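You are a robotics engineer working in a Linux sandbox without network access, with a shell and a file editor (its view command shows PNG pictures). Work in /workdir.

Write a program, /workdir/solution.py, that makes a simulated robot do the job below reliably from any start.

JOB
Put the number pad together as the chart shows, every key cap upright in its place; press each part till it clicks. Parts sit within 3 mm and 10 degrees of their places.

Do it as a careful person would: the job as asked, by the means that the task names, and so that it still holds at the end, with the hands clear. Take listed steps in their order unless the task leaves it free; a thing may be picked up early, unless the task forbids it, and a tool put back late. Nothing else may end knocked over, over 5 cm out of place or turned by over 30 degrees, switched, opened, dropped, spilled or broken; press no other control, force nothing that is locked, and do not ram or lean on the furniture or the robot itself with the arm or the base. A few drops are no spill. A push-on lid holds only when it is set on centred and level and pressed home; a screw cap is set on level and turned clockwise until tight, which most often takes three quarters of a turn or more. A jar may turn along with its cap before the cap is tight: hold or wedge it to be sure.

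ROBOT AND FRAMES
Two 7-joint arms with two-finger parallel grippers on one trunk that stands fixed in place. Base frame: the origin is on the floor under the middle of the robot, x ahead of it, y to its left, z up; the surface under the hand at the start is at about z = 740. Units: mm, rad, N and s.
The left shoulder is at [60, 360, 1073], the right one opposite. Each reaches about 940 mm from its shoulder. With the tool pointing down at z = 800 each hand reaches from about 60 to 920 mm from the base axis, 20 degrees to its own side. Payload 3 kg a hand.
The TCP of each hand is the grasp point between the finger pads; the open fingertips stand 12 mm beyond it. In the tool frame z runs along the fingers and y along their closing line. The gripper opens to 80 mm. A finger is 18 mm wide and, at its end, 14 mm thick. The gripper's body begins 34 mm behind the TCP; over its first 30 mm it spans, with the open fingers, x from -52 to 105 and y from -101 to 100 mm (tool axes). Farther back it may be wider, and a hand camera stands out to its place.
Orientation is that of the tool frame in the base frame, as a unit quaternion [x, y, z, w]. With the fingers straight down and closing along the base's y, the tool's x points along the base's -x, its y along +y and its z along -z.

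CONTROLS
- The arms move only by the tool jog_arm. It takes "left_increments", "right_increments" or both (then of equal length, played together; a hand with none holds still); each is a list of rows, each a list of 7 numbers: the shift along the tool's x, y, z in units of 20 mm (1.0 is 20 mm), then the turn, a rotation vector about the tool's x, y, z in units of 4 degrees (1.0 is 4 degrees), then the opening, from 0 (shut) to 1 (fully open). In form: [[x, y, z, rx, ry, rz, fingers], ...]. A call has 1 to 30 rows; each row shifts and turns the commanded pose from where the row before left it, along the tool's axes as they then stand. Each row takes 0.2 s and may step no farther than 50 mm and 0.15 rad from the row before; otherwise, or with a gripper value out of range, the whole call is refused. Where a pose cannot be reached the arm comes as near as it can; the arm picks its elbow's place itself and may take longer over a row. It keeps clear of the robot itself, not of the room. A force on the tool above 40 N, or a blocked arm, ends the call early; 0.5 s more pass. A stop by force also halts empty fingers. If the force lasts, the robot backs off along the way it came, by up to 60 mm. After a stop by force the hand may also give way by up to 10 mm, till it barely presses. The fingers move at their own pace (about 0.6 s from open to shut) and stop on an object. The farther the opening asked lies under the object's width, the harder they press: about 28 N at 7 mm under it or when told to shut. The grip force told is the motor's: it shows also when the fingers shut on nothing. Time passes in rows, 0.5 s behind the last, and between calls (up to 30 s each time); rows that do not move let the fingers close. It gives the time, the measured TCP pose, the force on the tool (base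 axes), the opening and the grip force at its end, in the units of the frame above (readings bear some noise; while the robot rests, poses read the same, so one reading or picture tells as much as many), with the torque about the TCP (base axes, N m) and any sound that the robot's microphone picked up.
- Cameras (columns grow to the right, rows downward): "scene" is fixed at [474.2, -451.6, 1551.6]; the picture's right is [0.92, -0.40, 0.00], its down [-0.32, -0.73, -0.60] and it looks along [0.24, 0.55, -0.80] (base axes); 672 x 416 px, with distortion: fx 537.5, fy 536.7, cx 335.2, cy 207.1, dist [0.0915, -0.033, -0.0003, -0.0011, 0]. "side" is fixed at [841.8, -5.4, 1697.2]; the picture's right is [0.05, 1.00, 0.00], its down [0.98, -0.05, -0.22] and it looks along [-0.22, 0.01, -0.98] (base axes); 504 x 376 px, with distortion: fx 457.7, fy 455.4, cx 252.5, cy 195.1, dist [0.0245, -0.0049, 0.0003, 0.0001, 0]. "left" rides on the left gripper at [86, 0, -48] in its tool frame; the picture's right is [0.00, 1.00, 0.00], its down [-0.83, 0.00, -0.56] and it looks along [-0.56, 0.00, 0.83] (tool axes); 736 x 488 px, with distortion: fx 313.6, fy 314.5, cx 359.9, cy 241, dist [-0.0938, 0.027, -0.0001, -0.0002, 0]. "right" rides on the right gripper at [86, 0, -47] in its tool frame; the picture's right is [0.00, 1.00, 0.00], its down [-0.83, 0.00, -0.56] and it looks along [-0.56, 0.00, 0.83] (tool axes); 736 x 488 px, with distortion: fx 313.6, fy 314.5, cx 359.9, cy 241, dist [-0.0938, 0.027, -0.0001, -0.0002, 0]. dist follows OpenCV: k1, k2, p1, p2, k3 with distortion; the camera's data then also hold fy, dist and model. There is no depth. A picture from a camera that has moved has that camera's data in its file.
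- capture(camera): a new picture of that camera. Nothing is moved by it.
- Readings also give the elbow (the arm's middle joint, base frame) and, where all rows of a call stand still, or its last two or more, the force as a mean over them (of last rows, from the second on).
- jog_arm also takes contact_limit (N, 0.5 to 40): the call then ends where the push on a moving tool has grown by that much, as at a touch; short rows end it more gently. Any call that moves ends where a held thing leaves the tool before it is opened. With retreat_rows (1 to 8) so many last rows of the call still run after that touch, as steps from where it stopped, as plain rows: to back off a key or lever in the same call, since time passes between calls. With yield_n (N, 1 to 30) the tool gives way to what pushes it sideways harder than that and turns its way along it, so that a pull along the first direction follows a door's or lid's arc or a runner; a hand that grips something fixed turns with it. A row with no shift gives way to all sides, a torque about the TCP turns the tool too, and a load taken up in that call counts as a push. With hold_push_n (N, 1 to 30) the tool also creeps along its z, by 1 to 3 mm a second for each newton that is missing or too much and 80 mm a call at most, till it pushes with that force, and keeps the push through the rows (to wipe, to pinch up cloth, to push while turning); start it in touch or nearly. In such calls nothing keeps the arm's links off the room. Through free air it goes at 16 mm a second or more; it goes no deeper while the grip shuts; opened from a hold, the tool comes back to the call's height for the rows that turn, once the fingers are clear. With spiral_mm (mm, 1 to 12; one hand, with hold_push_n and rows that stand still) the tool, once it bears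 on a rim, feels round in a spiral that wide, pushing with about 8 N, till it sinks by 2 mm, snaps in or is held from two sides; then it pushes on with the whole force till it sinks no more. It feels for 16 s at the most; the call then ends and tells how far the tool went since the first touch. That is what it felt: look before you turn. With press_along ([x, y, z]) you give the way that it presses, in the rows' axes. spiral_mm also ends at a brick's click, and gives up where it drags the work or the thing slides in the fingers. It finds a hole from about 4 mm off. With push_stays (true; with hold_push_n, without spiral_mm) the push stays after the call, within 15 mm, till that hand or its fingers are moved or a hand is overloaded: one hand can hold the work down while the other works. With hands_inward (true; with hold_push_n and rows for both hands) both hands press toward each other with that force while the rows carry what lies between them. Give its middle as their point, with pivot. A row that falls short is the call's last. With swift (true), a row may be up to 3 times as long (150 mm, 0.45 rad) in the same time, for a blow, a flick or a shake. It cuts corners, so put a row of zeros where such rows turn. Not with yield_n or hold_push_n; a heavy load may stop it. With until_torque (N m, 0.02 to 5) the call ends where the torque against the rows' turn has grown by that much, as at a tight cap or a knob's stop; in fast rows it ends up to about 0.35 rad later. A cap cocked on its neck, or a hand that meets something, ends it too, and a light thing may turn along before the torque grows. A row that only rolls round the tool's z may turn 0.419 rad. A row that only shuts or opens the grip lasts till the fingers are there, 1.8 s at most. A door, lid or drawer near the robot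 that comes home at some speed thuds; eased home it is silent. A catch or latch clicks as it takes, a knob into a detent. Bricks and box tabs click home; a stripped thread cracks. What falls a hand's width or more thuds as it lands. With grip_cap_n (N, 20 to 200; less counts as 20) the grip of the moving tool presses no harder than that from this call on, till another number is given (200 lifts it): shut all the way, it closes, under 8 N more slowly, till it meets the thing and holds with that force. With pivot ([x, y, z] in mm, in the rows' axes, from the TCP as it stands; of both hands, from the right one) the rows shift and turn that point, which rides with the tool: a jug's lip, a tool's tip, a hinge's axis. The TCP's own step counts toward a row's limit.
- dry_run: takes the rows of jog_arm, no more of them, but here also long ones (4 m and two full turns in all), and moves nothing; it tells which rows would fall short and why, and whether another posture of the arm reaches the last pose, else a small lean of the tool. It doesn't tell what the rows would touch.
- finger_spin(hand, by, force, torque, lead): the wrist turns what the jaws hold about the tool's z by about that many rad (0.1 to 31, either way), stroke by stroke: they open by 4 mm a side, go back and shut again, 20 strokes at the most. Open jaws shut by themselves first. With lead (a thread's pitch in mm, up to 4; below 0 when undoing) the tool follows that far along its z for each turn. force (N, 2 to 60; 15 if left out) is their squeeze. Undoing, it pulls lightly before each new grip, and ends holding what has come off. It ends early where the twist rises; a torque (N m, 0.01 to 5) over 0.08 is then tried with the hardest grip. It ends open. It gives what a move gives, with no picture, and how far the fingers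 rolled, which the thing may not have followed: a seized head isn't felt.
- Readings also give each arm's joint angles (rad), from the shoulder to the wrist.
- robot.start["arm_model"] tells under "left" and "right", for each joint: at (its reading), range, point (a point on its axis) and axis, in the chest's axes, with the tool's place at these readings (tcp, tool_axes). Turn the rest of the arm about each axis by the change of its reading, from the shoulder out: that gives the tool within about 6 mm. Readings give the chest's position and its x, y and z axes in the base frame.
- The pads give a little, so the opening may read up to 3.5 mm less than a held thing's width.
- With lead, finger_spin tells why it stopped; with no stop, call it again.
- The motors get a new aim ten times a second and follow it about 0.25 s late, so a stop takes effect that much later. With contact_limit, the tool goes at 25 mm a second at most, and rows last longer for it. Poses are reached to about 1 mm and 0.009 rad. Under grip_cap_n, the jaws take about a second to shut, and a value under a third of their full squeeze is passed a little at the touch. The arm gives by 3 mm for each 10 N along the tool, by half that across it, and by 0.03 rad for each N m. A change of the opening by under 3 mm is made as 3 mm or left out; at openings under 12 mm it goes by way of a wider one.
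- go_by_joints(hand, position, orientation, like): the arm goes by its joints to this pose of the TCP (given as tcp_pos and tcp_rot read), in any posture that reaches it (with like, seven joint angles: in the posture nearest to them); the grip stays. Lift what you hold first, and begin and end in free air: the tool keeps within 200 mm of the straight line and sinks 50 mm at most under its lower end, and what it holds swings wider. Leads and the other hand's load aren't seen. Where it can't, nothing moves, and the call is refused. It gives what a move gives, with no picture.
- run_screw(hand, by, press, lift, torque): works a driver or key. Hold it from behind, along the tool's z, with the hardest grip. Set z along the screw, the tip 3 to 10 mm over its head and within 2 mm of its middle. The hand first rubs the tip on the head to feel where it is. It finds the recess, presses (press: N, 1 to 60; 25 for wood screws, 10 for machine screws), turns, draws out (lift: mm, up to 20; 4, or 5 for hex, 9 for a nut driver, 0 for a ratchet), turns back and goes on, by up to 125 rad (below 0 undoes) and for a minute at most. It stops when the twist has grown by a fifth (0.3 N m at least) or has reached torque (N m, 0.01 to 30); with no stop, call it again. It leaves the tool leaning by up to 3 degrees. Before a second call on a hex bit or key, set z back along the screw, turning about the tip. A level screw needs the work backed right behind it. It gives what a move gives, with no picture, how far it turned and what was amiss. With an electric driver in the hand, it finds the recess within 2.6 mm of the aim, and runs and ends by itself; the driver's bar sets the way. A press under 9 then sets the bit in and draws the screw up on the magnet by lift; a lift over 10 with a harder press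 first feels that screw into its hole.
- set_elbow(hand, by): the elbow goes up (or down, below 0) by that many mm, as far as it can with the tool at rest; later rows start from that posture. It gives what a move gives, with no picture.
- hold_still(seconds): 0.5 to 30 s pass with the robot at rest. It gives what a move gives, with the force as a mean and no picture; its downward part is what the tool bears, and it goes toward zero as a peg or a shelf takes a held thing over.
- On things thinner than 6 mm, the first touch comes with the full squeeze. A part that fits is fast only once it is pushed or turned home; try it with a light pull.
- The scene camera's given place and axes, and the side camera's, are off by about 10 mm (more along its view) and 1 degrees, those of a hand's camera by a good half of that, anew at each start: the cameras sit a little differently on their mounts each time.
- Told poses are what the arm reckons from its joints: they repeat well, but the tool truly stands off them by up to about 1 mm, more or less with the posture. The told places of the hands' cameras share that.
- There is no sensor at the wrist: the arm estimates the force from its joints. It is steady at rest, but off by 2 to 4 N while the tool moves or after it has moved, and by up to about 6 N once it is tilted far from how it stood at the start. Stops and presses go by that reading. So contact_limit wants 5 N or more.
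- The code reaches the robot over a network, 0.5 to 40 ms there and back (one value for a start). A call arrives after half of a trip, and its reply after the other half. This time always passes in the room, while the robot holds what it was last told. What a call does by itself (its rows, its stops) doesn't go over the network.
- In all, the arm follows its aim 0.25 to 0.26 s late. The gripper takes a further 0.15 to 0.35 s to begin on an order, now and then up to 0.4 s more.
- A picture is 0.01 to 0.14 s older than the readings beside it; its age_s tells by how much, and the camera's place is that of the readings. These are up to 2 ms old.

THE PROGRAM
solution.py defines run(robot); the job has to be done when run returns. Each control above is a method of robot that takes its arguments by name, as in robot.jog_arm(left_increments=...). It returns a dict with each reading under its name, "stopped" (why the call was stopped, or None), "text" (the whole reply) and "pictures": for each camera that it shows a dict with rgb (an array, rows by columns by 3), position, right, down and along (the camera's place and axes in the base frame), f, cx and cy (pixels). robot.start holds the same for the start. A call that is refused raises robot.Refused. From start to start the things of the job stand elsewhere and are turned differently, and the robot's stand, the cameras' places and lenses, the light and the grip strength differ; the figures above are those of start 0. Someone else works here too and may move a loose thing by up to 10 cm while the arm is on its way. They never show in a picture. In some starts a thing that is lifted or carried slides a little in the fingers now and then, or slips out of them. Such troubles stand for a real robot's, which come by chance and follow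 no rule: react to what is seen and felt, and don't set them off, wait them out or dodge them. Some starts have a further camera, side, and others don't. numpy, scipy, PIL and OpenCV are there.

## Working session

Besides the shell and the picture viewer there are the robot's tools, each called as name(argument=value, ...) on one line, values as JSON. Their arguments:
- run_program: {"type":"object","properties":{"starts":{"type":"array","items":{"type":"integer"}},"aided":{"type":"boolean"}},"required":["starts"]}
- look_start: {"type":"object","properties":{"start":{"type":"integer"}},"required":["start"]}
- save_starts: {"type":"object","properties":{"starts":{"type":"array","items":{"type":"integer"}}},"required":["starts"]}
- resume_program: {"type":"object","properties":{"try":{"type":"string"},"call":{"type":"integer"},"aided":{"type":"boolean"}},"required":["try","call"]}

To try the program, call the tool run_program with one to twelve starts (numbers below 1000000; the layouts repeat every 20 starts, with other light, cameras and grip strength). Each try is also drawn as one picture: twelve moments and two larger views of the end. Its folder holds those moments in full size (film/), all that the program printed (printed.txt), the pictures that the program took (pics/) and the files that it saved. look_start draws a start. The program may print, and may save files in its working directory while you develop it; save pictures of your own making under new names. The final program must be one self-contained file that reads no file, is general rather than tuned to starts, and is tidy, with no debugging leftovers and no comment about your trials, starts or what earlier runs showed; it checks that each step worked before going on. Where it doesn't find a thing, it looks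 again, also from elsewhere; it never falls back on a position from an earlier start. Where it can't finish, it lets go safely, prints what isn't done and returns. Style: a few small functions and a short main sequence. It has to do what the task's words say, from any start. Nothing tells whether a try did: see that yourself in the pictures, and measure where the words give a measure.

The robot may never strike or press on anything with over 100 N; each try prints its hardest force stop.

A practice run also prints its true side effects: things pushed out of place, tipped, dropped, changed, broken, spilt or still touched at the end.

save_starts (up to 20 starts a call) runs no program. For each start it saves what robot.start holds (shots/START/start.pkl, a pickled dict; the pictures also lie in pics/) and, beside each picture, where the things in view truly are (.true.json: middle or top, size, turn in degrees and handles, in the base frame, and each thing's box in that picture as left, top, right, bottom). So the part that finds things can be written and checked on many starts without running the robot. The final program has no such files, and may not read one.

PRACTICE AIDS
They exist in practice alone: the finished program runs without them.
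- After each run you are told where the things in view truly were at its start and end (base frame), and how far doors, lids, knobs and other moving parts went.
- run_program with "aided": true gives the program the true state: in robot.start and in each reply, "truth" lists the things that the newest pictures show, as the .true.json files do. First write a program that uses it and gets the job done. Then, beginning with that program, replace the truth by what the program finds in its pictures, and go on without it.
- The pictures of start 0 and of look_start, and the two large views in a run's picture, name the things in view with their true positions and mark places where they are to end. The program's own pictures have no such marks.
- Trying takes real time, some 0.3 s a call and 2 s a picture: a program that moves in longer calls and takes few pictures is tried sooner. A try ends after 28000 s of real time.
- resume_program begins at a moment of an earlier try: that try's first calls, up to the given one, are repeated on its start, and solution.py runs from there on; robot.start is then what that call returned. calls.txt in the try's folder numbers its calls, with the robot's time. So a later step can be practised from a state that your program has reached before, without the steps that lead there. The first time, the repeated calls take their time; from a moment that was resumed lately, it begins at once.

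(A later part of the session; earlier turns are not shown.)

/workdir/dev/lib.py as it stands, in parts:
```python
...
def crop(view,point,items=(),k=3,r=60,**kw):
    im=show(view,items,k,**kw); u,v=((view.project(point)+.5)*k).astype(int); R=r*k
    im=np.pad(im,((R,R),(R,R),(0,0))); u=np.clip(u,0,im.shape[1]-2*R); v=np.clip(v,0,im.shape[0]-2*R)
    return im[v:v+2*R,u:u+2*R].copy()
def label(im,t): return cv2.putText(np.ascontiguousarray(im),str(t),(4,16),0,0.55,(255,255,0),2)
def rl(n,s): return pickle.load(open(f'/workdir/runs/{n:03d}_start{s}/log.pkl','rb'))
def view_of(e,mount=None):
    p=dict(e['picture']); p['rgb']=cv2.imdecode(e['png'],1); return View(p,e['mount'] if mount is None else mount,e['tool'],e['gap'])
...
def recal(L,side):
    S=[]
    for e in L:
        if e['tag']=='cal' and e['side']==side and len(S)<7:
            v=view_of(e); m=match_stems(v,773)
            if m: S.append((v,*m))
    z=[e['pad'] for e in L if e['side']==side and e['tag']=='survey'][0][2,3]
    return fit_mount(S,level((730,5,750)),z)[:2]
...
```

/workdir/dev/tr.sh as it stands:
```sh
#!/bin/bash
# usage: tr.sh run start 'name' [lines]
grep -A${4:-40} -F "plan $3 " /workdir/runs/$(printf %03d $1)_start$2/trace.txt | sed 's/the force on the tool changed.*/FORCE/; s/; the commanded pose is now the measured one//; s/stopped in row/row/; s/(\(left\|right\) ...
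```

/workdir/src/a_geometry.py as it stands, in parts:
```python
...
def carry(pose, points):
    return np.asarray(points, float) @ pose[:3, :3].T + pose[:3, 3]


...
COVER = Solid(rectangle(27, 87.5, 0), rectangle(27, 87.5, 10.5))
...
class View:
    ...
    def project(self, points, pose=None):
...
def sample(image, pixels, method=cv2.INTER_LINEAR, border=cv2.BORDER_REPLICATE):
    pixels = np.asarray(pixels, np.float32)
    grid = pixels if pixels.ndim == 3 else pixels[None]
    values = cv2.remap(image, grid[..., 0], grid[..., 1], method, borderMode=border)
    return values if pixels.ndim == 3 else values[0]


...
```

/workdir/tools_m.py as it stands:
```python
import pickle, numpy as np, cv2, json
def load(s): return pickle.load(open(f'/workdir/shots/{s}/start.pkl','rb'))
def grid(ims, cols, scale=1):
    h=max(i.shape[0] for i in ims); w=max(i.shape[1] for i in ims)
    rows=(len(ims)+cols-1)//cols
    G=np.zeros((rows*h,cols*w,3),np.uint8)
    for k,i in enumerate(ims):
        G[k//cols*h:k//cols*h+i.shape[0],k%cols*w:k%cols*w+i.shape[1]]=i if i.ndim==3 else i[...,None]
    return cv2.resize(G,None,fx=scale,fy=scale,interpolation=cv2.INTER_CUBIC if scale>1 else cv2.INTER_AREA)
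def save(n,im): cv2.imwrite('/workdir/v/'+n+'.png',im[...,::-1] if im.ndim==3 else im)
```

View /workdir/v/a.png

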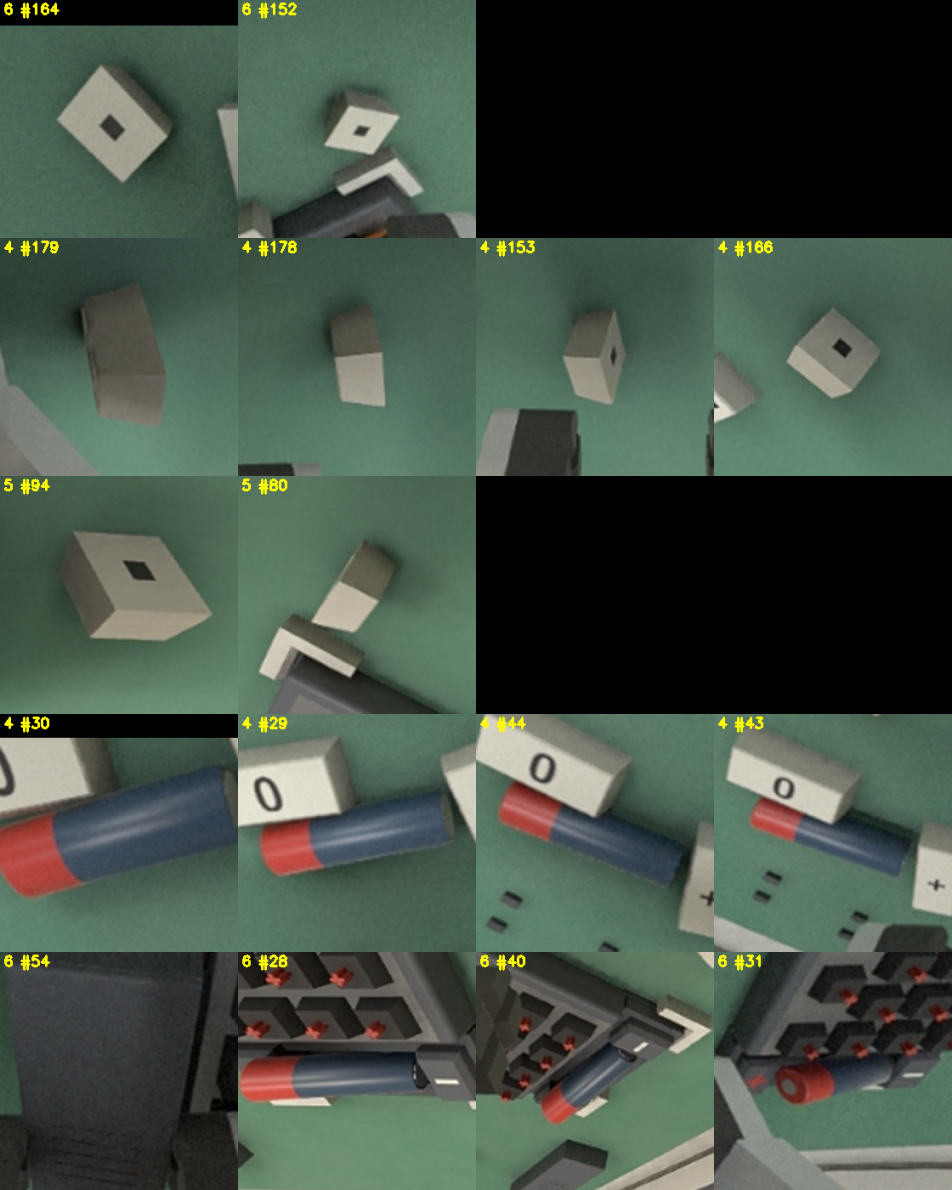

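```bash
cd /workdir && grep -h PROBE runs/010_start0/printed.txt | cut -c1-140 | head -40; for r in 008 009 012 013; do echo "== $r"; grep -E '^---|TRUTH|snap' runs/${r}_start0/printed.txt | sed "s/'name': 'key cap', //; s/'size[^]]*\], //; s/err.*gap/gap/" | cut -c1-130 | head -42; done
```

```text
PROBE (0, 0) [1.000e-01 2.000e-01 7.908e+02] [3.000e-01 1.000e-01 7.842e+02] [-0.1, 0.0, 2.6] 16.6 False
PROBE (0.5, 0) [-1.000e-01  4.000e-01  7.902e+02] [4.000e-01 2.000e-01 7.841e+02] [-0.3, 0.5, 1.0] 16.6 False
PROBE (1, 0) [ 1.200e+00 -2.000e-01  7.903e+02] [ 8.000e-01 -3.000e-01  7.859e+02] [-3.5, 1.9, 6.0] 16.6 False
PROBE (1.5, 0) [  0.9  -0.  790.6] [ 1.300e+00 -4.000e-01  7.861e+02] [-4.5, 1.3, 6.4] 16.6 False
PROBE (2, 0) [ 2.200e+00 -3.000e-01  7.902e+02] [ 1.40e+00 -6.00e-01  7.86e+02] [-4.1, 1.0, 5.1] 16.6 False
PROBE (2.5, 0) [2.500e+00 1.000e-01 7.901e+02] [ 3.000e+00 -1.000e-01  7.877e+02] [-0.1, 1.2, 4.9] 16.6 False
PROBE (3, 0) [3.300e+00 2.000e-01 7.911e+02] [ 3.500e+00 -4.000e-01  7.878e+02] [0.0, 1.0, 6.2] 16.6 False
PROBE (4, 0) [ 3.300e+00 -4.000e-01  7.904e+02] [ 4.400e+00 -3.000e-01  7.877e+02] [-1.7, 1.2, 6.6] 16.6 False
PROBE (6, 0) [  6.1  -0.  789.9] [ 6.40e+00 -1.00e-01  7.88e+02] [-1.0, 0.3, 7.4] 16.6 False
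PROBE (-0.5, 0) [-1.0e+00  2.0e-01  7.9e+02] [-3.000e-01  4.000e-01  7.842e+02] [1.3, -0.5, 1.3] 16.6 False
PROBE (-1, 0) [-2.000e-01  5.000e-01  7.906e+02] [-4.000e-01  6.000e-01  7.842e+02] [1.8, -0.3, 1.5] 16.6 False
PROBE (-1.5, 0) [-1.600e+00 -1.000e-01  7.905e+02] [-3.000e-01  5.000e-01  7.841e+02] [3.1, -0.8, 0.7] 16.6 False
PROBE (-2, 0) [-1.900e+00 -1.000e-01  7.903e+02] [-7.000e-01  2.000e-01  7.841e+02] [4.0, 0.6, 2.0] 16.6 False
PROBE (-2.5, 0) [-2.200e+00  1.000e-01  7.904e+02] [-9.000e-01  3.000e-01  7.861e+02] [3.9, 1.0, 3.5] 16.6 False
PROBE (-3, 0) [-3.000e+00  3.000e-01  7.905e+02] [-1.400e+00  1.000e-01  7.867e+02] [2.8, -0.1, 4.7] 16.6 False
PROBE (-4, 0) [-4.000e+00 -3.000e-01  7.903e+02] [-3.500e+00 -6.000e-01  7.879e+02] [0.1, -0.1, 7.3] 16.6 False
PROBE (0, 0.5) [-4.000e-01  8.000e-01  7.907e+02] [1.000e-01 1.000e-01 7.843e+02] [-0.3, 0.9, 2.4] 16.6 False
PROBE (0, 1) [2.000e-01 1.600e+00 7.899e+02] [-5.000e-01  7.000e-01  7.842e+02] [0.1, -2.9, 1.8] 16.6 False
PROBE (0, 1.5) [-4.000e-01  1.300e+00  7.908e+02] [1.000e-01 1.200e+00 7.843e+02] [-0.2, 0.0, 2.8] 16.6 False
PROBE (0, 2) [1.000e-01 2.500e+00 7.901e+02] [-2.000e-01  1.800e+00  7.843e+02] [-0.7, -2.3, 1.2] 16.6 False
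PROBE (0, 2.5) [-2.000e-01  2.000e+00  7.904e+02] [-2.00e-01  2.00e+00  7.84e+02] [-0.9, -2.7, 2.4] 16.6 False
PROBE (0, 3) [-3.000e-01  2.700e+00  7.905e+02] [-1.000e-01  1.900e+00  7.841e+02] [-0.1, -2.9, 2.0] 16.5 False
PROBE (0, 4) [5.000e-01 4.300e+00 7.902e+02] [6.000e-01 3.800e+00 7.879e+02] [0.7, -0.5, 5.5] 16.5 False
PROBE (0, -0.5) [-2.000e-01 -3.000e-01  7.908e+02] [1.000e+00 6.000e-01 7.863e+02] [-0.5, 4.3, 4.3] 16.5 False
PROBE (0, -1) [-3.000e-01 -4.000e-01  7.901e+02] [8.000e-01 6.000e-01 7.863e+02] [-0.3, 4.5, 5.2] 16.5 False
PROBE (0, -1.5) [-2.000e-01 -1.900e+00  7.906e+02] [ 6.00e-01 -1.80e+00  7.88e+02] [-0.1, 0.0, 6.2] 16.5 False
PROBE (0, -2) [-4.000e-01 -1.500e+00  7.906e+02] [ 5.000e-01 -2.200e+00  7.878e+02] [0.0, 0.2, 6.9] 16.5 False
PROBE (0, -2.5) [ 3.000e-01 -2.300e+00  7.904e+02] [  0.8  -2.7 787.9] [0.2, 0.5, 6.9] 16.5 False
PROBE (0, -3) [ 2.000e-01 -3.700e+00  7.908e+02] [  0.9  -3.3 787.7] [-2.0, 1.2, 6.8] 16.5 False
PROBE (0, 0) [-7.000e-01  1.000e-01  7.901e+02] [3.000e-01 8.000e-01 7.857e+02] [-1.6, 1.3, 2.5] 16.5 False
== 008
--- 9.5 (0, 0) 0
   TRUTH {'centre': [749.0, 32.0, 787.0], 'yaw': -90.0, 'tilt': 1, 'foot_top_z': [781.0, 792.0]}
   TRUTH {'centre': [749.0, 33.0, 777.0], 'yaw': -91.0, 'tilt': 0, 'foot_top_z': [772.0, 782.0]}
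   TRUTH {'centre': [749.0, 34.0, 777.0], 'yaw': -91.0, 'tilt': 0, 'foot_top_z': [772.0, 782.0]}
--- 9 (1.5, 0) 0
   TRUTH {'centre': [732.0, 14.0, 785.0], 'yaw': -90.0, 'tilt': 0, 'foot_top_z': [780.0, 791.0]}
   TRUTH {'centre': [730.0, 15.0, 777.0], 'yaw': -90.0, 'tilt': 0, 'foot_top_z': [772.0, 782.0]}
   TRUTH {'centre': [730.0, 14.0, 777.0], 'yaw': -90.0, 'tilt': 0, 'foot_top_z': [772.0, 782.0]}
--- 8.5 (0, 1.5) 0
   TRUTH {'centre': [748.0, -4.0, 784.0], 'yaw': -90.0, 'tilt': 1, 'foot_top_z': [779.0, 790.0]}
   TRUTH {'centre': [749.0, -5.0, 777.0], 'yaw': -83.0, 'tilt': 0, 'foot_top_z': [772.0, 782.0]}
   TRUTH {'centre': [749.0, -5.0, 777.0], 'yaw': -83.0, 'tilt': 0, 'foot_top_z': [772.0, 782.0]}
--- 9 (-2.5, 0) 0
   TRUTH {'centre': [765.0, 33.0, 787.0], 'yaw': -90.0, 'tilt': 1, 'foot_top_z': [782.0, 793.0]}
   TRUTH {'centre': [749.0, 34.0, 777.0], 'yaw': -95.0, 'tilt': 0, 'foot_top_z': [772.0, 782.0]}
   TRUTH {'centre': [749.0, 34.0, 777.0], 'yaw': -94.0, 'tilt': 0, 'foot_top_z': [772.0, 782.0]}
--- 9 (0, 0) 5
left go [729.3  32.2 794.3] g 0 gap 16.5 16.8 t 94.1  ['heard: snap']
   TRUTH {'centre': [730.0, 32.0, 786.0], 'yaw': -85.0, 'tilt': 0, 'foot_top_z': [780.0, 791.0]}
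   TRUTH {'centre': [730.0, 33.0, 777.0], 'yaw': -89.0, 'tilt': 0, 'foot_top_z': [772.0, 782.0]}
   TRUTH {'centre': [730.0, 33.0, 777.0], 'yaw': -89.0, 'tilt': 0, 'foot_top_z': [772.0, 782.0]}
--- 8.5 (0, -2.5) 0
   TRUTH {'centre': [767.0, -8.0, 785.0], 'yaw': -90.0, 'tilt': 0, 'foot_top_z': [780.0, 791.0]}
   TRUTH {'centre': [770.0, -12.0, 776.0], 'yaw': -91.0, 'tilt': 38, 'foot_top_z': [766.0, 786.0]}
   TRUTH {'centre': [771.0, -12.0, 776.0], 'yaw': -90.0, 'tilt': 41, 'foot_top_z': [766.0, 786.0]}
== 009
--- 9.5 (0, 0) 0
   TRUTH {'centre': [748.0, 32.0, 787.0], 'yaw': -90.0, 'tilt': 0, 'foot_top_z': [781.0, 792.0]}
   TRUTH {'centre': [742.0, 27.0, 776.0], 'yaw': -85.0, 'tilt': 31, 'foot_top_z': [765.0, 787.0]}
   TRUTH {'centre': [740.0, 28.0, 777.0], 'yaw': -94.0, 'tilt': 16, 'foot_top_z': [769.0, 786.0]}
== 012
   TRUTH {'name': 'penlight cell', 'centre': [849.0, 135.0, 757.0], 'yaw': -90.0, 'tilt': 0, 'foot_top_z': [750.0, 764.0]}
   TRUTH {'name': 'cell cover', 'centre': [849.0, -135.0, 755.0], 'yaw': -86.0, 'tilt': 0, 'foot_top_z': [750.0, 761.0]}
   TRUTH {'name': 'penlight cell', 'centre': [849.0, 135.0, 757.0], 'yaw': -90.0, 'tilt': 0, 'foot_top_z': [750.0, 764.0]}
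   TRUTH {'name': 'cell cover', 'centre': [849.0, -135.0, 755.0], 'yaw': -86.0, 'tilt': 0, 'foot_top_z': [750.0, 761.0]}
   TRUTH {'name': 'penlight cell', 'centre': [841.0, 135.0, 806.0], 'yaw': -90.0, 'tilt': 0, 'foot_top_z': [799.0, 813.0]}
   TRUTH {'name': 'cell cover', 'centre': [849.0, -135.0, 755.0], 'yaw': -86.0, 'tilt': 0, 'foot_top_z': [750.0, 761.0]}
   TRUTH {'name': 'penlight cell', 'centre': [797.0, 4.0, 805.0], 'yaw': -90.0, 'tilt': 0, 'foot_top_z': [798.0, 812.0]}
   TRUTH {'name': 'cell cover', 'centre': [849.0, -135.0, 755.0], 'yaw': -86.0, 'tilt': 0, 'foot_top_z': [750.0, 761.0]}
   TRUTH {'name': 'penlight cell', 'centre': [796.0, 4.0, 771.0], 'yaw': -90.0, 'tilt': 0, 'foot_top_z': [763.0, 778.0]}
   TRUTH {'name': 'cell cover', 'centre': [849.0, -135.0, 755.0], 'yaw': -86.0, 'tilt': 0, 'foot_top_z': [750.0, 761.0]}
   TRUTH {'name': 'penlight cell', 'centre': [796.0, 5.0, 766.0], 'yaw': -90.0, 'tilt': 4, 'foot_top_z': [758.0, 775.0]}
   TRUTH {'name': 'cell cover', 'centre': [849.0, -135.0, 755.0], 'yaw': -86.0, 'tilt': 0, 'foot_top_z': [750.0, 761.0]}
   TRUTH {'name': 'penlight cell', 'centre': [797.0, 5.0, 766.0], 'yaw': -90.0, 'tilt': 4, 'foot_top_z': [757.0, 774.0]}
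   TRUTH {'name': 'cell cover', 'centre': [849.0, -135.0, 755.0], 'yaw': -86.0, 'tilt': 0, 'foot_top_z': [750.0, 761.0]}
l [794.6  -7.4 778.1] g 0 gap 0.0 0.0 t 44.5  ['heard: snap']
   TRUTH {'name': 'penlight cell', 'centre': [797.0, 5.0, 760.0], 'yaw': -90.0, 'tilt': 9, 'foot_top_z': [752.0, 768.0]}
   TRUTH {'name': 'cell cover', 'centre': [849.0, -135.0, 755.0], 'yaw': -86.0, 'tilt': 0, 'foot_top_z': [750.0, 761.0]}
== 013
   TRUTH {'name': 'cell cover', 'centre': [849.0, -135.0, 755.0], 'yaw': -86.0, 'tilt': 0, 'foot_top_z': [750.0, 761.0]}
   TRUTH {'name': 'cell cover', 'centre': [850.0, -135.0, 756.0], 'yaw': -85.0, 'tilt': 0, 'foot_top_z': [750.0, 761.0]}
   TRUTH {'name': 'cell cover', 'centre': [843.0, -143.0, 804.0], 'yaw': -85.0, 'tilt': 0, 'foot_top_z': [798.0, 809.0]}
   TRUTH {'name': 'cell cover', 'centre': [796.0, 5.0, 811.0], 'yaw': -89.0, 'tilt': 4, 'foot_top_z': [804.0, 818.0]}
   TRUTH {'name': 'cell cover', 'centre': [796.0, 5.0, 774.0], 'yaw': -89.0, 'tilt': 5, 'foot_top_z': [767.0, 781.0]}
   TRUTH {'name': 'cell cover', 'centre': [796.0, 5.0, 766.0], 'yaw': -90.0, 'tilt': 0, 'foot_top_z': [760.0, 771.0]}
   TRUTH {'name': 'cell cover', 'centre': [796.0, 5.0, 766.0], 'yaw': -90.0, 'tilt': 0, 'foot_top_z': [760.0, 771.0]}
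r [795.   16.1 773.6] g 0 gap 0.0 21.1 t 105.3  ['heard: snap']
   TRUTH {'name': 'cell cover', 'centre': [796.0, 5.0, 765.0], 'yaw': -90.0, 'tilt': 0, 'foot_top_z': [759.0, 770.0]}
```

```bash
cd /workdir && for r in 003 004 005 006; do echo "== $r"; sed -n '/^def run/,$p' runs/${r}_start0/solution.py | head -40; done; grep -E '^---|gap' runs/006_start0/printed.txt | sed 's/err.*F/F/; s/left go//' | cut -c1-110 | sed -n '9,70p'
```

```text
== 003
def run(robot):
    print(robot.start.get('truth'))
    L=Arm(robot,'left'); R=Arm(robot,'right')
    r=L.go([700,170,900],DOWN)
    print(r['text']); print(list(r), list(r.get('pictures',{})))
    r=L.shot('a'); print(r['text']); print(list(r))
    R.go([600,-300,1000],DOWN)
    L.go([750,0,870],DOWN); L.shot('pad')
    L.go([780,0,830],DOWN); L.shot('pad')
    L.go([830,0,810],DOWN); L.shot('pad')
    L.go([730,0,800],DOWN); L.shot('pad')
    L.go([680,0,790],DOWN); L.shot('pad')
    L.go([680,0,860],DOWN);
    L.go([720,0,850],ry(34)@DOWN); L.shot('padtop')
    L.go([770,0,830],ry(34)@DOWN); L.shot('padtop')
    L.go([700,170,870],ry(34)@DOWN); L.shot('capstop')
    L.go([730,170,850],DOWN); L.shot('caps')
    L.go([760,140,800],DOWN); L.shot('caps')
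    L.go([830,135,800],DOWN,g=0.3); L.shot('cell')
    L.go([800,135,900],DOWN,g=0.0);  L.shot('shut')
    L.go([800,0,950],ry(-20)@DOWN,g=1);  L.shot('chart')
    L.go([600,300,1000],DOWN)
    R.go([730,-160,850],DOWN); R.shot('caps')
    R.go([830,-135,810],DOWN); R.shot('cover')
    R.go([730,-160,900],DOWN);
    dump()
== 004
def run(robot):
    L=Arm(robot,'left'); R=Arm(robot,'right')
    R.go([520,-330,1000],DOWN)
    T=[740,0,775]
    for A,s in ((L,-1),(R,1)):
        A.go([680,-s*50,900],DOWN)
        for yaw,tilt,d in [(0,0,150),(0,0,200),(0,15,170),(0,-15,170),(s*45,0,160),(s*90,0,160),(s*90,-20,170),(s*90,-40,190),(s*45,-20,170),(0,0,160),(-s*30,0,160),(-s*30,-15,170),(0,-35,200),(0,0,170)]:
            look(A,T,yaw,tilt,d,'pad')
        A.go([700,-s*50,850],DOWN)
        for i in range(3): A.go(still=1)
        for i in range(6): A.go(A.p+[0.3,0,0],still=1)
        for i in range(6): A.go(A.p+[0,0.3,0],still=1)
        for i in range(6): A.go(A.p+[0,0,-0.3],still=1)
        A.go([690,-s*165,830],DOWN); A.shot('caps')
        A.go([750,-s*165,820],DOWN); A.shot('caps')
        A.go([810,-s*165,820],DOWN); A.shot('caps')
        A.go([850,-s*135,810],ry(-12)@DOWN); A.shot('far')
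        A.go([520,-s*330,1000],DOWN)
    dump()
== 005
def run(robot):
    L=Arm(robot,'left')
    L.go([650,60,790],DOWN,g=0)
    L.go([650,60,768])
    for i in range(9): L.go(L.p+[0,0,-1],still=2)
    L.go([650,60,800],g=0.4)
    c=np.array([727.5,112.3,0])
    L.go(c+[0,0,800]); L.shot('hover')
    L.go(c+[0,0,767.5],still=1); L.shot('down')
    L.go(g=0,n=1,still=1); L.shot('grip')
    L.go(c+[0,0,805]); L.shot('lift')
    s=np.array([748.4,32.1,0])
    L.go(s+[0,0,805]);
    L.go(s+[0,0,795],still=1); L.shot('over')
    for i in range(16):
        r=L.go(L.p+[0,0,-1],still=2)
        if i%4==3: L.shot('lower')
        if r['left_force'][2]>25: break
    L.go(g=0.3,n=1,still=1); L.shot('open')
    L.go(L.p+[0,0,30]); L.shot('up')
    L.go(L.p+[-30,0,0],g=1); L.shot('up')
    dump()
== 006
def run(robot):
    L=Arm(robot,'left')
    for (x,y,yaw),depth,mode in [((728,113,-89),9,'step'),((672,168,-92),6.5,'step'),((673,110,-101),4.5,'step'),((729,227,-82),3,'step'),((730,169,-112),4.5,'cap'),((674,222,-68),3,'cap'),((787,226,-85),6.5,'cap')]:
        print('---',depth,mode)
        c=np.array([x-0.3,y-0.5,0])
        L.go(c+[0,0,800],rz(yaw+90)@DOWN,g=0.3)
        L.go(c+[0,0,772-depth],still=1)
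        if mode=='step':
            for g in (21,18,15,12,9):
                r=L.go(g=g/80,n=1,still=2)
                if r['stopped']: break
        else:
            L.go(g=0,n=1,still=5,grip_cap_n=20)
        L.shot('grip')
        L.go(c+[0,0,790],still=2); L.shot('lift')
        L.go(c+[0,0,772.5-depth],still=1)
        L.go(g=0.3,n=1,still=1)
        L.go(c+[0,0,800])
    dump()
 [727.7 112.5 790. ] g 9.0 F [-0.6, 0.2, -0.8] gap 16.4 17.5 t 11.3  []
 [727.7 112.5 763.5] g 9.0 F [-0.3, 0.7, 0.0] gap 16.6 18.9 t 12.2  []
 [727.7 112.5 763.5] g 24.0 F [-0.1, 0.6, -0.2] gap 23.6 0.2 t 13.4  []
 [727.7 112.5 800. ] g 24.0 F [-0.1, 0.2, -1.3] gap 23.6 0.0 t 14.3  []
--- 6.5 step
 [671.7 167.5 800. ] g 24.0 F [0.1, -0.2, -0.2] gap 23.6 0.0 t 15.4  []
 [671.7 167.5 765.5] g 24.0 F [-0.7, -0.7, -0.5] gap 23.6 0.1 t 16.5  []
 [671.7 167.5 765.5] g 21.0 F [-0.8, -0.7, -0.4] gap 20.6 0.0 t 17.6  []
 [671.7 167.5 765.5] g 18.0 F [-0.8, -0.8, -0.4] gap 17.6 0.1 t 18.8  []
 [671.7 167.5 765.5] g 15.0 F [-0.4, -1.5, 0.3] gap 14.6 28.4 t 20.4 stopped in row 3 (left hand): the held th
 [671.7 167.5 790. ] g 15.0 F [-0.8, -0.1, -0.1] gap 14.6 28.4 t 21.6  []
 [671.7 167.5 766. ] g 15.0 F [-2.2, 1.6, 4.7] gap 15.0 27.6 t 22.5  []
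 [671.7 167.5 766. ] g 24.0 F [0.3, 0.9, -0.1] gap 24.0 0.1 t 23.6  []
 [671.7 167.5 800. ] g 24.0 F [0.2, -0.2, -2.4] gap 24.0 0.0 t 24.6  []
--- 4.5 step
 [672.7 109.5 800. ] g 24.0 F [-2.1, 1.1, 1.1] gap 24.0 0.0 t 25.5  []
 [672.7 109.5 767.5] g 24.0 F [-0.3, 0.0, 1.3] gap 24.0 0.1 t 26.6  []
 [672.7 109.5 767.5] g 21.0 F [-0.2, 0.0, 1.2] gap 21.0 0.0 t 27.7  []
 [672.7 109.5 767.5] g 18.0 F [-0.3, 0.0, 1.1] gap 18.0 0.2 t 28.8  []
 [672.7 109.5 767.5] g 15.0 F [0.4, -0.1, 0.2] gap 14.6 13.0 t 30.5 stopped in row 3 (left hand): the held thi
 [672.7 109.5 790. ] g 15.0 F [0.4, 1.6, -1.9] gap 15.1 0.0 t 32.1  []
 [672.7 109.5 768. ] g 15.0 F [-0.8, 0.2, 3.6] gap 15.0 0.1 t 33.1 stopped in row 2 (left hand): the force on 
 [672.1 109.4 772.4] g 24.0 F [-0.6, -0.6, 0.5] gap 24.0 0.1 t 34.4  []
 [672.7 109.5 800. ] g 24.0 F [-0.5, 0.1, 0.1] gap 24.0 0.0 t 35.3  []
--- 3 step
 [728.7 226.5 800. ] g 24.0 F [-1.1, 0.0, -0.2] gap 24.0 0.1 t 36.8  []
 [728.7 226.5 769. ] g 24.0 F [0.0, 0.2, -0.6] gap 24.0 0.0 t 37.9  []
 [728.7 226.5 769. ] g 21.0 F [0.0, 0.0, -0.8] gap 21.0 0.0 t 39.0  []
 [728.7 226.5 769. ] g 18.0 F [0.3, 0.1, -0.4] gap 18.0 0.0 t 40.2  []
 [728.7 226.5 769. ] g 15.0 F [-0.2, 0.1, 2.1] gap 14.3 10.5 t 41.3  []
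 [728.7 226.5 769. ] g 12.0 F [0.2, 0.3, 4.9] gap 13.9 15.0 t 42.6  []
 [728.7 226.5 769. ] g 9.0 F [0.3, 0.2, 4.8] gap 13.9 15.5 t 43.7  []
 [728.7 226.5 790. ] g 9.0 F [-1.0, 0.1, -0.5] gap 4.7 0.1 t 44.7 stopped in row 2 (left hand): the held thing
 [728.7 226.5 769.5] g 9.0 F [-1.3, 0.7, 2.0] gap 9.2 0.0 t 45.7 stopped in row 2 (left hand): the force on th
 [728.8 227.  772.6] g 24.0 F [-1.2, 0.2, 0.2] gap 24.2 0.0 t 47.0  []
 [728.7 226.5 800. ] g 24.0 F [0.9, 0.3, 0.0] gap 24.2 0.0 t 47.7  []
--- 4.5 cap
 [729.7 168.5 800. ] g 24.0 F [0.0, 0.2, 0.7] gap 24.2 0.1 t 49.3  []
 [729.7 168.5 767.5] g 24.0 F [-0.1, -0.7, 0.2] gap 24.2 0.1 t 50.4  []
 [729.7 168.5 767.5] g 0 F [0.1, 0.7, 2.8] gap 14.3 16.6 t 52.7  []
 [729.7 168.5 790. ] g 0 F [-0.4, -0.8, -2.5] gap 8.4 0.1 t 53.4 stopped in row 2 (left hand): the held thing 
 [729.7 168.5 768. ] g 0 F [-0.9, -0.8, 2.3] gap 0.8 0.0 t 54.4 stopped in row 2 (left hand): the force on the
 [728.8 168.7 772.5] g 24.0 F [-1.1, 0.8, 1.2] gap 23.8 0.0 t 55.9  []
 [729.7 168.5 800. ] g 24.0 F [1.1, 0.3, -0.8] gap 23.8 0.1 t 56.6  []
--- 3 cap
 [673.7 221.5 800. ] g 24.0 F [0.1, 1.0, 0.0] gap 23.8 0.1 t 58.5  []
 [673.7 221.5 769. ] g 24.0 F [-0.5, -0.4, 0.3] gap 23.8 0.1 t 59.7  []
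 [673.7 221.5 769. ] g 0 F [-0.7, 0.8, 0.0] gap 0.0 21.6 t 61.6 stopped in row 4 (left hand): the held thing l
 [673.7 221.5 790. ] g 0 F [-0.3, -0.5, -0.3] gap 0.0 22.3 t 62.7  []
 [673.7 221.5 769.5] g 0 F [-2.2, 0.3, 9.1] gap 0.0 21.4 t 63.6  []
 [673.7 221.5 769.5] g 24.0 F [0.2, 0.0, 2.1] gap 24.0 0.0 t 65.4  []
 [673.7 221.5 800. ] g 24.0 F [1.9, 0.5, -0.8] gap 24.0 0.1 t 66.3  []
--- 6.5 cap
 [786.7 225.5 800. ] g 24.0 F [-0.6, 0.4, -0.8] gap 24.0 0.0 t 67.8  []
 [786.7 225.5 765.5] g 24.0 F [-0.8, 0.8, -0.1] gap 24.0 0.1 t 69.0  []
 [786.7 225.5 765.5] g 0 F [0.2, -0.2, -1.4] gap 0.0 16.5 t 71.5  []
 [786.7 225.5 790. ] g 0 F [0.0, -0.1, -0.4] gap 0.0 16.6 t 72.6  []
 [786.7 225.5 766. ] g 0 F [0.2, 0.4, 0.0] gap 0.0 16.6 t 73.6  []
 [786.7 225.5 766. ] g 24.0 F [0.2, 0.4, -0.1] gap 24.0 0.1 t 74.9  []
 [786.7 225.5 800. ] g 24.0 F [0.2, 0.9, -0.9] gap 24.0 0.1 t 75.8  []
```

```bash
cd /workdir && dev/tr.sh 17 7 'cell cover' 46 | tail -42; grep -h '^plan cell' runs/017_start*/trace.txt | cut -c1-150; grep -h '^chart' -A1 runs/017_start3/trace.txt
```

```text
plan cell cover right price 84.4 hand [-1.98 0. 17.78] [93.97 -9. 0. -0. ] [90. -9. 0. 0.] body 1.3
 . l [806.6, -1.4, 824.7] [-90. 8. -8.] err [ 0.2 0. -0.3] F [0.4, -0.6, -2.2] gap 0.0 18.0 t 125.5 
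 . l [501.6, 341.4, 979.4] [-1. -0. 0.] err [ 1.6 1.4 -0.6] F [-0.6, -1.0, -1.3] gap 0.0 18.4 t 129.7 
 . r [847.6, -135.4, 814.7] [94. -9. 0.] err [0.7 0. 0.2] F [0.3, 0.5, -0.1] gap 35.4 0.1 t 133.3 
 . r [847.6, -135.7, 814.8] [94. -9. 0.] err F [0.2, 0.5, -0.2] gap 35.4 0.0 t 134.2 
seen [ 848.97 -135.59 750.7 4.16 0. ] 0.87 
 . r [846.7, -135.5, 784.3] [94. -9. -0.] err [-0.3 0.2 -1.2] F [-0.3, 1.0, 0.4] gap 35.4 0.1 t 135.7 
 . r [847.2, -136.0, 773.3] [94. -9. 0.] err [ 0.2 -0.3 0.8] F [-1.3, 0.7, 0.5] gap 35.4 0.0 t 136.8 
 . r [847.2, -136.0, 768.3] [94. -9. 0.] err [ 0.2 -0.3 -0.2] F [-0.3, 0.5, 0.2] gap 35.4 0.0 t 137.9 
 . r [847.3, -136.1, 768.4] [94. -9. 0.] err F [-0.3, -0.2, 0.6] gap 26.7 16.9 t 140.0 
 . r [847.3, -136.1, 768.4] [94. -9. 0.] err F [-0.3, 0.1, 0.4] gap 26.7 17.2 t 140.9 
grip [-0.08 -0.31 0. -0. 0. ] 0.84 gap 26.7
 . r [847.3, -135.1, 812.4] [94. -9. 0.] err [ 0.3 0.6 -0.4] F [-0.2, -0.1, 0.0] gap 26.7 17.6 t 141.8 
 . r [794.5, 4.1, 835.3] [90. -8. 0.] err [-0.5 -0.8 0.9] F [-0.5, 0.9, 0.2] gap 26.7 16.7 t 143.6 
 . r [794.5, 3.8, 835.4] [90. -8. 0.] err F [-0.5, 0.9, 0.2] gap 26.7 17.0 t 144.5 
hover [-0.07 -0.01 0. 0. 0. ] 0.88 gap 26.7
pad shift [-1.29 0.06]
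 . r [794.0, 5.4, 801.8] [90. -9. 0.] err [ 0.3 0.5 -0.4] F [-1.4, 2.1, 0.7] gap 26.7 17.2 t 146.0 
 . r [793.9, 5.1, 795.5] [90. -9. 0.] err [0.2 0.2 0.4] F [-0.3, 1.9, 0.9] gap 26.7 16.6 t 147.8 
 . r [794.0, 4.8, 793.9] [90. -8. 0.] err [ 0.3 -0.1 -0.4] F [-0.4, 1.8, 0.7] gap 26.7 18.0 t 149.1 
 . r [794.0, 4.8, 794.0] [90. -8. 0.] err F [-0.3, 1.8, 0.8] gap 26.7 16.8 t 150.0 
low [-0.17 -0.06 0. 0. 0. ] 0.85 gap 26.7
 . r [794.5, 4.7, 790.2] [90. -8. 0.] err [ 0.8 -0.2 16.1] F [0.8, 2.0, 1.0] gap 26.7 17.4 t 152.2 row 8 FORCE
down [ 0.75 -0.23 12.04 -0.02 0.25]
 . r [794.2, 4.0, 791.0] [90. -8. 0.] err F [2.4, -0.1, 2.6] gap 32.1 0.0 t 153.9 
 . r [793.4, 4.4, 808.2] [90. -8. 0.] err [-1.1 -0.3 -0.6] F [0.2, 0.5, 0.6] gap 32.7 0.0 t 154.8 
 . r [794.1, 5.9, 835.4] [90. -9. 0.] err [0.4 1. 1. ] F [-0.1, 0.2, -1.1] gap 32.7 0.0 t 155.8 
 . r [794.1, 5.7, 835.0] [90. -9. -0.] err F [0.0, 0.3, -1.3] gap 32.7 0.1 t 156.7 
landed [ 0.87 0.37 0. -0. 0. ] 0.24 clicks 0
 . r [807.6, 11.8, 804.1] [90. -8. -8.] err [-0. -0.2 0.1] F [-1.5, 0.6, -0.2] gap 0.0 2.8 t 158.2 
 . r [807.7, 11.7, 794.5] [90. -8. -8.] err [ 0.1 -0.3 -0.5] F [-1.0, 0.0, -0.2] gap 0.0 3.0 t 159.5 
 . r [808.1, 11.8, 788.8] [90. -8. -8.] err [ 0.5 -0.2 24.8] F [-1.3, -0.7, 2.5] gap 0.0 2.9 t 161.9 row 9 FORCE
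press 9 [ 0.49 -0.21 2.8 ] 0
 . r [808.3, 11.6, 788.1] [90. -8. -8.] err [ 0.7 -0.4 24.1] F [-2.8, -0.1, 5.1] gap 0.0 3.0 t 164.7 row 11 FORCE
press 18 [ 0.69 -0.41 2.1 ] 0
 . r [810.0, 11.9, 787.4] [90. -8. -8.] err [ 2.4 -0.1 23.4] F [-1.4, -0.2, 8.7] gap 0.0 2.4 t 168.6 row 17 FORCE
press 30 [ 2.39 -0.11 1.4 ] 0
 . r [811.8, 11.8, 786.6] [89. -9. -8.] err F [-0.4, -4.5, 8.2] gap 0.0 2.8 t 185.3 
EVENT cell cover spiral [ 4.19 -0.21 0.6 ] 0
time_s: 185.3
left_tcp_pos: [502.3, 341.0, 980.1]
left_tcp_rot: [0.001, 1.0, -0.003, 0.0]
plan cell left price 8.5 hand [-1.79  0.   17.16] [-88.56  10.    -0.    -0.  ] [-90.  10.  -0.  -0.] body 6.9
plan cell cover right price 46.3 hand [ -1.25 -19.24  17.08] [93.85 -5.99 -5.99 -0.31] [90.   -5.99 -5.99 -0.31] body 7.5
plan cell cover right price 73.6 hand [-1.98 -1.5  17.78] [93.87 -9.   -0.    0.  ] [90. -9.  0.  0.] body 4.1
plan cell left price 7.5 hand [-1.55  0.   16.76] [-89.94   9.     0.     0.  ] [-90.   9.  -0.  -0.] body 23.1
plan cell left price 7.5 hand [-1.55  0.   16.76] [-89.87   9.    -0.    -0.  ] [-90.   9.  -0.  -0.] body 22.7
plan cell cover right price 47.6 hand [-1.53 -1.3  17.6 ] [93.97 -6.99 -5.99 -0.37] [90.   -6.99 -5.99 -0.37] body 9.7
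plan cell left price 7.5 hand [-1.55  0.   16.76] [-90.34   9.    -0.    -0.  ] [-90.   9.  -0.  -0.] body 15.5
plan cell cover right price 53.7 hand [-1.73 -1.93 17.57] [93.98 -8.   -2.   -0.14] [90.   -8.   -2.   -0.14] body 7.5
plan cell left price 7.5 hand [-1.55  0.   16.76] [-90.1   9.   -0.   -0. ] [-90.   9.  -0.  -0.] body 16.3
plan cell left price 7.5 hand [-1.55  0.   16.76] [-90.03   9.     0.     0.  ] [-90.   9.  -0.  -0.] body 16.0
plan cell cover right price 81.6 hand [-1.98  0.   17.78] [94.04 -9.    0.   -0.  ] [90. -9.  0.  0.] body 2.0
plan cell cover right price 81.6 hand [-1.98  0.   17.78] [94.04 -9.    0.   -0.  ] [90. -9.  0.  0.] body 2.0
plan cell left price 7.5 hand [-1.55  0.   16.76] [-89.81   9.    -0.    -0.  ] [-90.   9.  -0.  -0.] body 21.7
plan cell cover right price 84.4 hand [-1.98  0.   17.78] [93.97 -9.    0.   -0.  ] [90. -9.  0.  0.] body 1.3
chart [[   0.87    0.03   -0.49]
 [ 969.38 -150.44  855.61]]
```

```bash
cd /workdir/dev && cat > t1.py <<'EOF'
from lib import *
ims=[]
for s in (7,5,4):
    L=rl(17,s)
    for e in L:
        if e.get('place')=='cell cover':
            v=view_of(e); ims.append(label(crop(v,e['expected'][:3,3]+[0,0,5],[(COVER,e['expected'])],k=1,r=160,tint=False,gamma=0.55),f"{s} {e['tag']}"))
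save('a',grid(ims,4))
EOF
python t1.py
```

```text
(no output)
```

View /workdir/v/a.png

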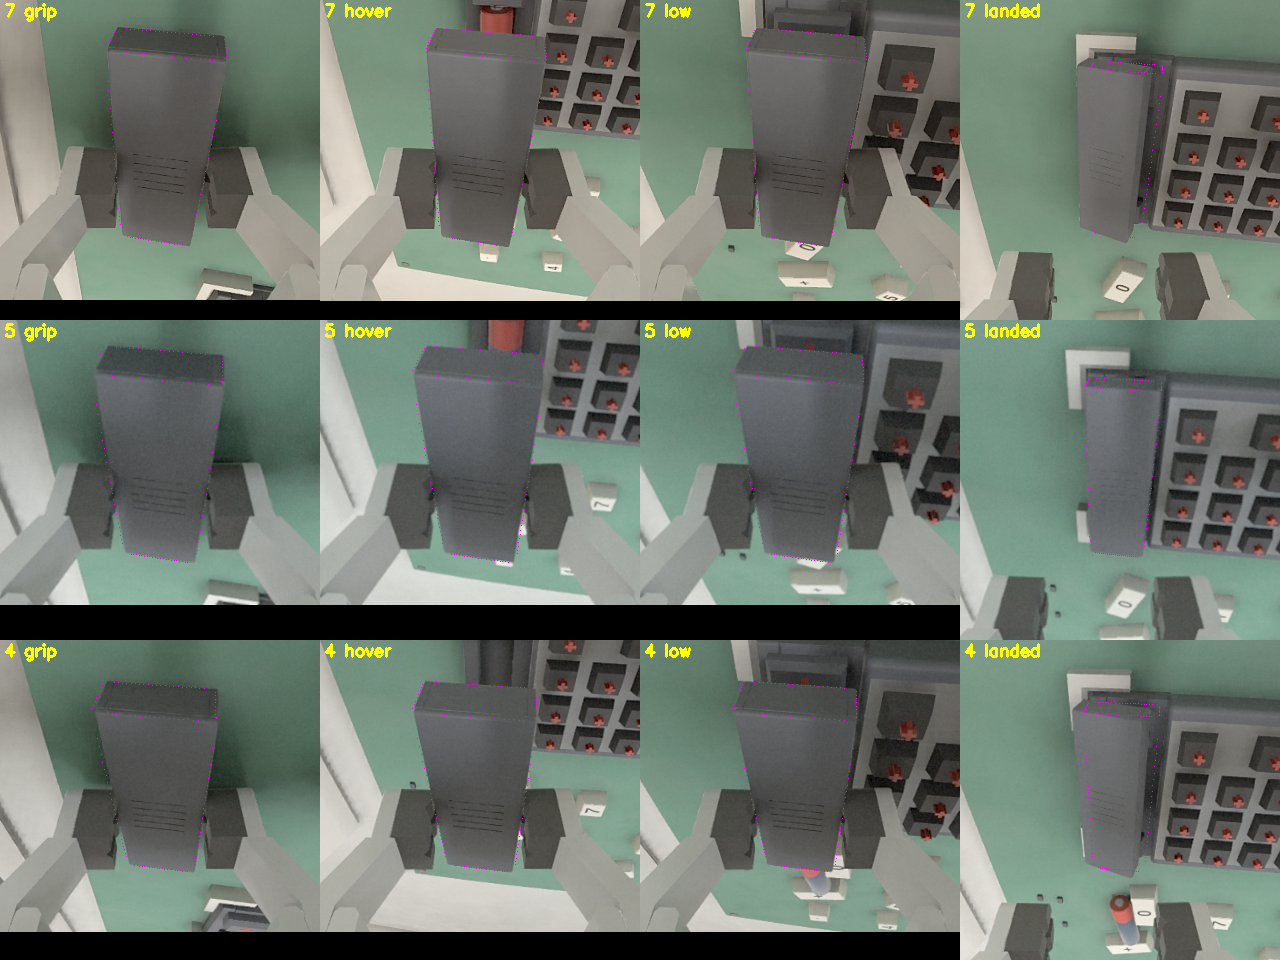

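```bash
cd /workdir/dev && cat > t4.py <<'EOF'
from lib import *
L=rl(17,7); ims=[]
for side in ('right','left'):
    mount,pad=recal(L,side)
    for i,e in enumerate(L):
        if e['tag']=='cal' and e['side']==side and i in (1,3,5,6,18):
            v=view_of(e,mount); ims.append(label(crop(v,carry(pad,[20,0,15]),k=2,r=165,tint=False,gamma=0.55),f"{i}"))
print(len(ims))
save('a',grid(ims[:4],2))
EOF
python t4.py
```

```text
5
```

View /workdir/v/a.png

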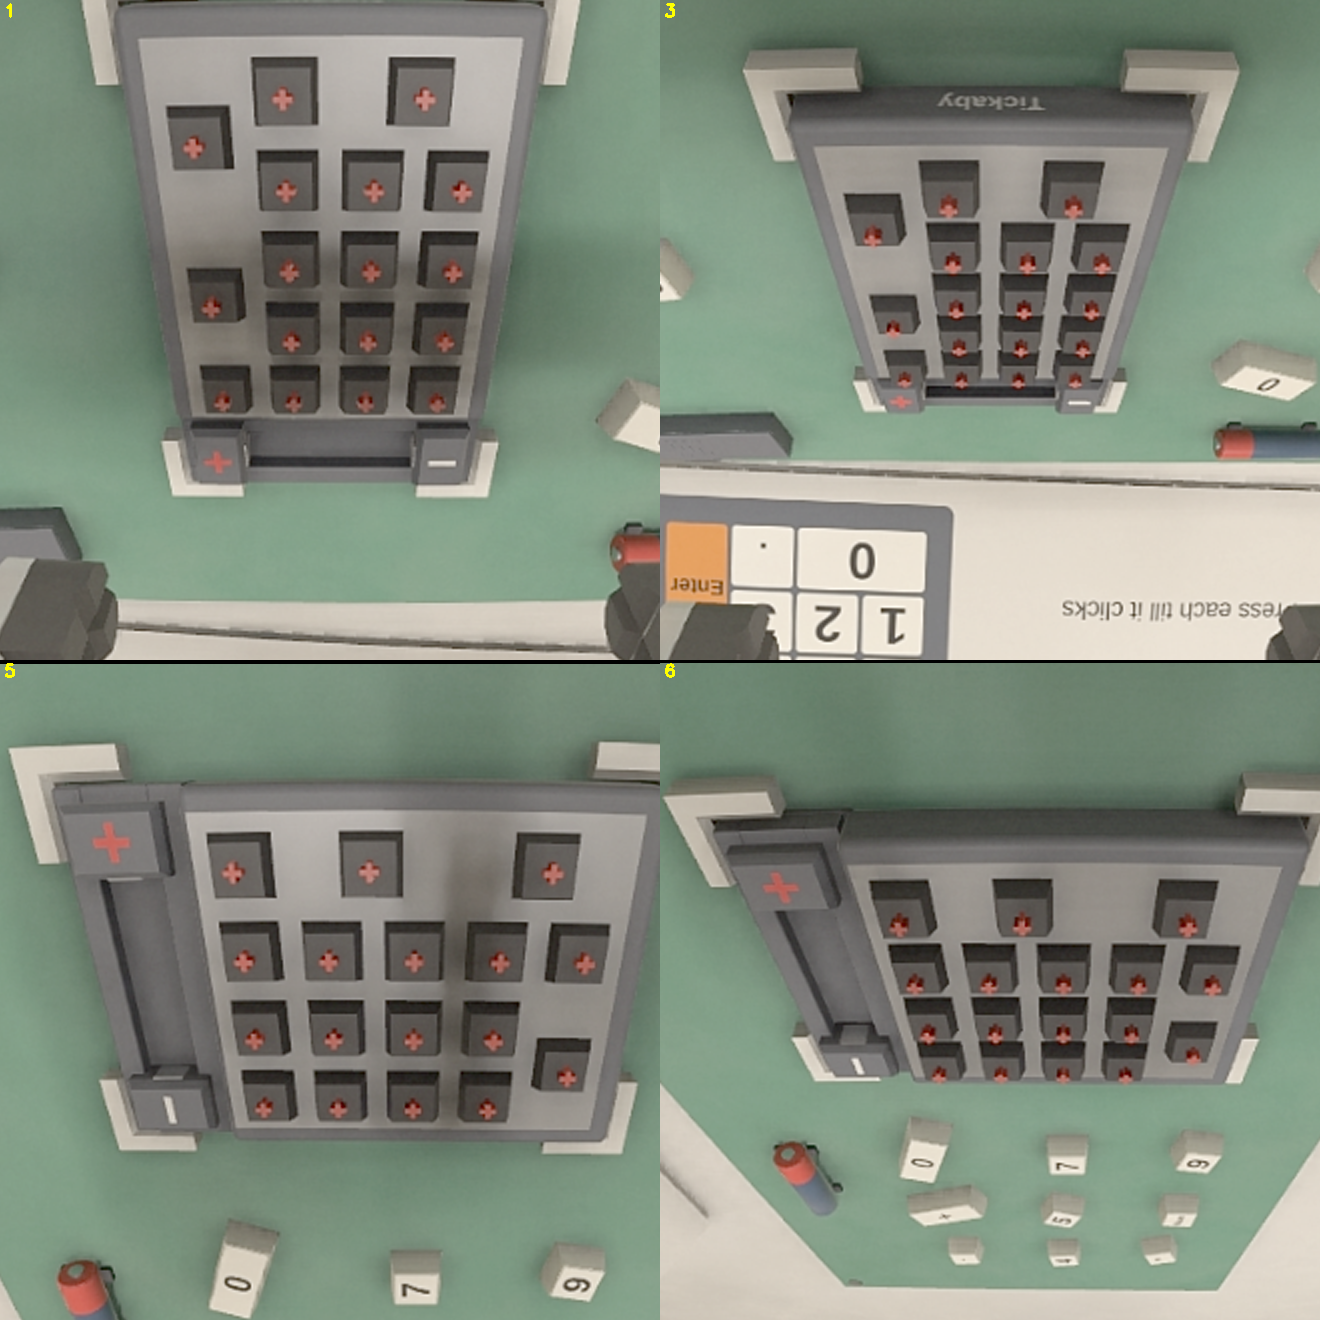

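```bash
cd /workdir/dev && cat > t5.py <<'EOF'
from lib import *
L=rl(17,7); V=[]
for side in ('right','left'):
    mount,pad=recal(L,side)
    V+=[(view_of(e,mount),pad) for e in L if e['tag']=='cal' and e['side']==side]
def rect(v,pad,z,x0,x1,y0,y1,k=4):
    x,y=np.meshgrid(np.arange(x1,x0,-1/k),np.arange(y1,y0,-1/k),indexing='ij')
    return sample(v.rgb,v.project(carry(pad,np.dstack([x,y,np.full_like(x,z)]))),cv2.INTER_CUBIC)
def sharp(z,box):
    m=np.mean([np.log(rect(v,p,z,*box).mean(2).clip(0)+10) for v,p in V],axis=0)
    m=cv2.GaussianBlur(m,(0,0),1); gy,gx=np.gradient(m); return np.mean(gx**2+gy**2)
for name,box in dict(plus=(60,73,-41,-29),minus=(60,73,29,41),plate=(-52,-46,-30,-15),housing=(-36,-22,-36,-31),brk=(80,92,-58,-45),brk2=(-70,-58,-58,-45),groove=(55,80,-10,10),rimcorner=(46,56,-48,-38)).items():
    zs=np.arange(0,26,0.5); s=np.array([sharp(z,box) for z in zs])
    print(name,[(zs[i],round(s[i]/s.max(),2)) for i in range(1,len(s)-1) if s[i]>s[i-1] and s[i]>s[i+1]])
ims=[]
for z in (8,10,13,17):
    m=np.median([rect(v,p,z,-75,100,-62,62) for v,p in V],axis=0).clip(0,255); im=(255*(m/255)**0.55).astype(np.uint8).copy()
    for x in range(-70,100,10): cv2.line(im,(0,(100-x)*4),(12,(100-x)*4),(255,255,0)); cv2.putText(im,str(x),(14,(100-x)*4+4),0,0.35,(255,255,0))
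    for y in range(-60,61,10): cv2.line(im,((62-y)*4,690),((62-y)*4,700),(255,255,0)); cv2.putText(im,str(y),((62-y)*4-8,686),0,0.35,(255,255,0))
    ims.append(label(im,f"      z={z}"))
save('a',grid(ims[1:],3))
EOF
python t5.py
```

```text
plus [(np.float64(3.5), np.float32(0.68)), (np.float64(8.5), np.float32(0.42)), (np.float64(15.0), np.float32(0.38)), (np.float64(19.5), np.float32(0.57))]
minus [(np.float64(3.5), np.float32(0.18)), (np.float64(15.0), np.float32(1.0))]
plate [(np.float64(3.0), np.float32(0.29)), (np.float64(14.5), np.float32(1.0))]
housing [(np.float64(1.0), np.float32(0.21)), (np.float64(14.5), np.float32(1.0))]
brk [(np.float64(7.0), np.float32(1.0)), (np.float64(22.0), np.float32(0.0))]
brk2 [(np.float64(0.5), np.float32(0.41)), (np.float64(6.5), np.float32(1.0))]
groove [(np.float64(4.0), np.float32(0.86)), (np.float64(8.0), np.float32(1.0))]
rimcorner [(np.float64(0.5), np.float32(0.24)), (np.float64(12.5), np.float32(1.0)), (np.float64(18.5), np.float32(0.46)), (np.float64(20.5), np.float32(0.46))]
```

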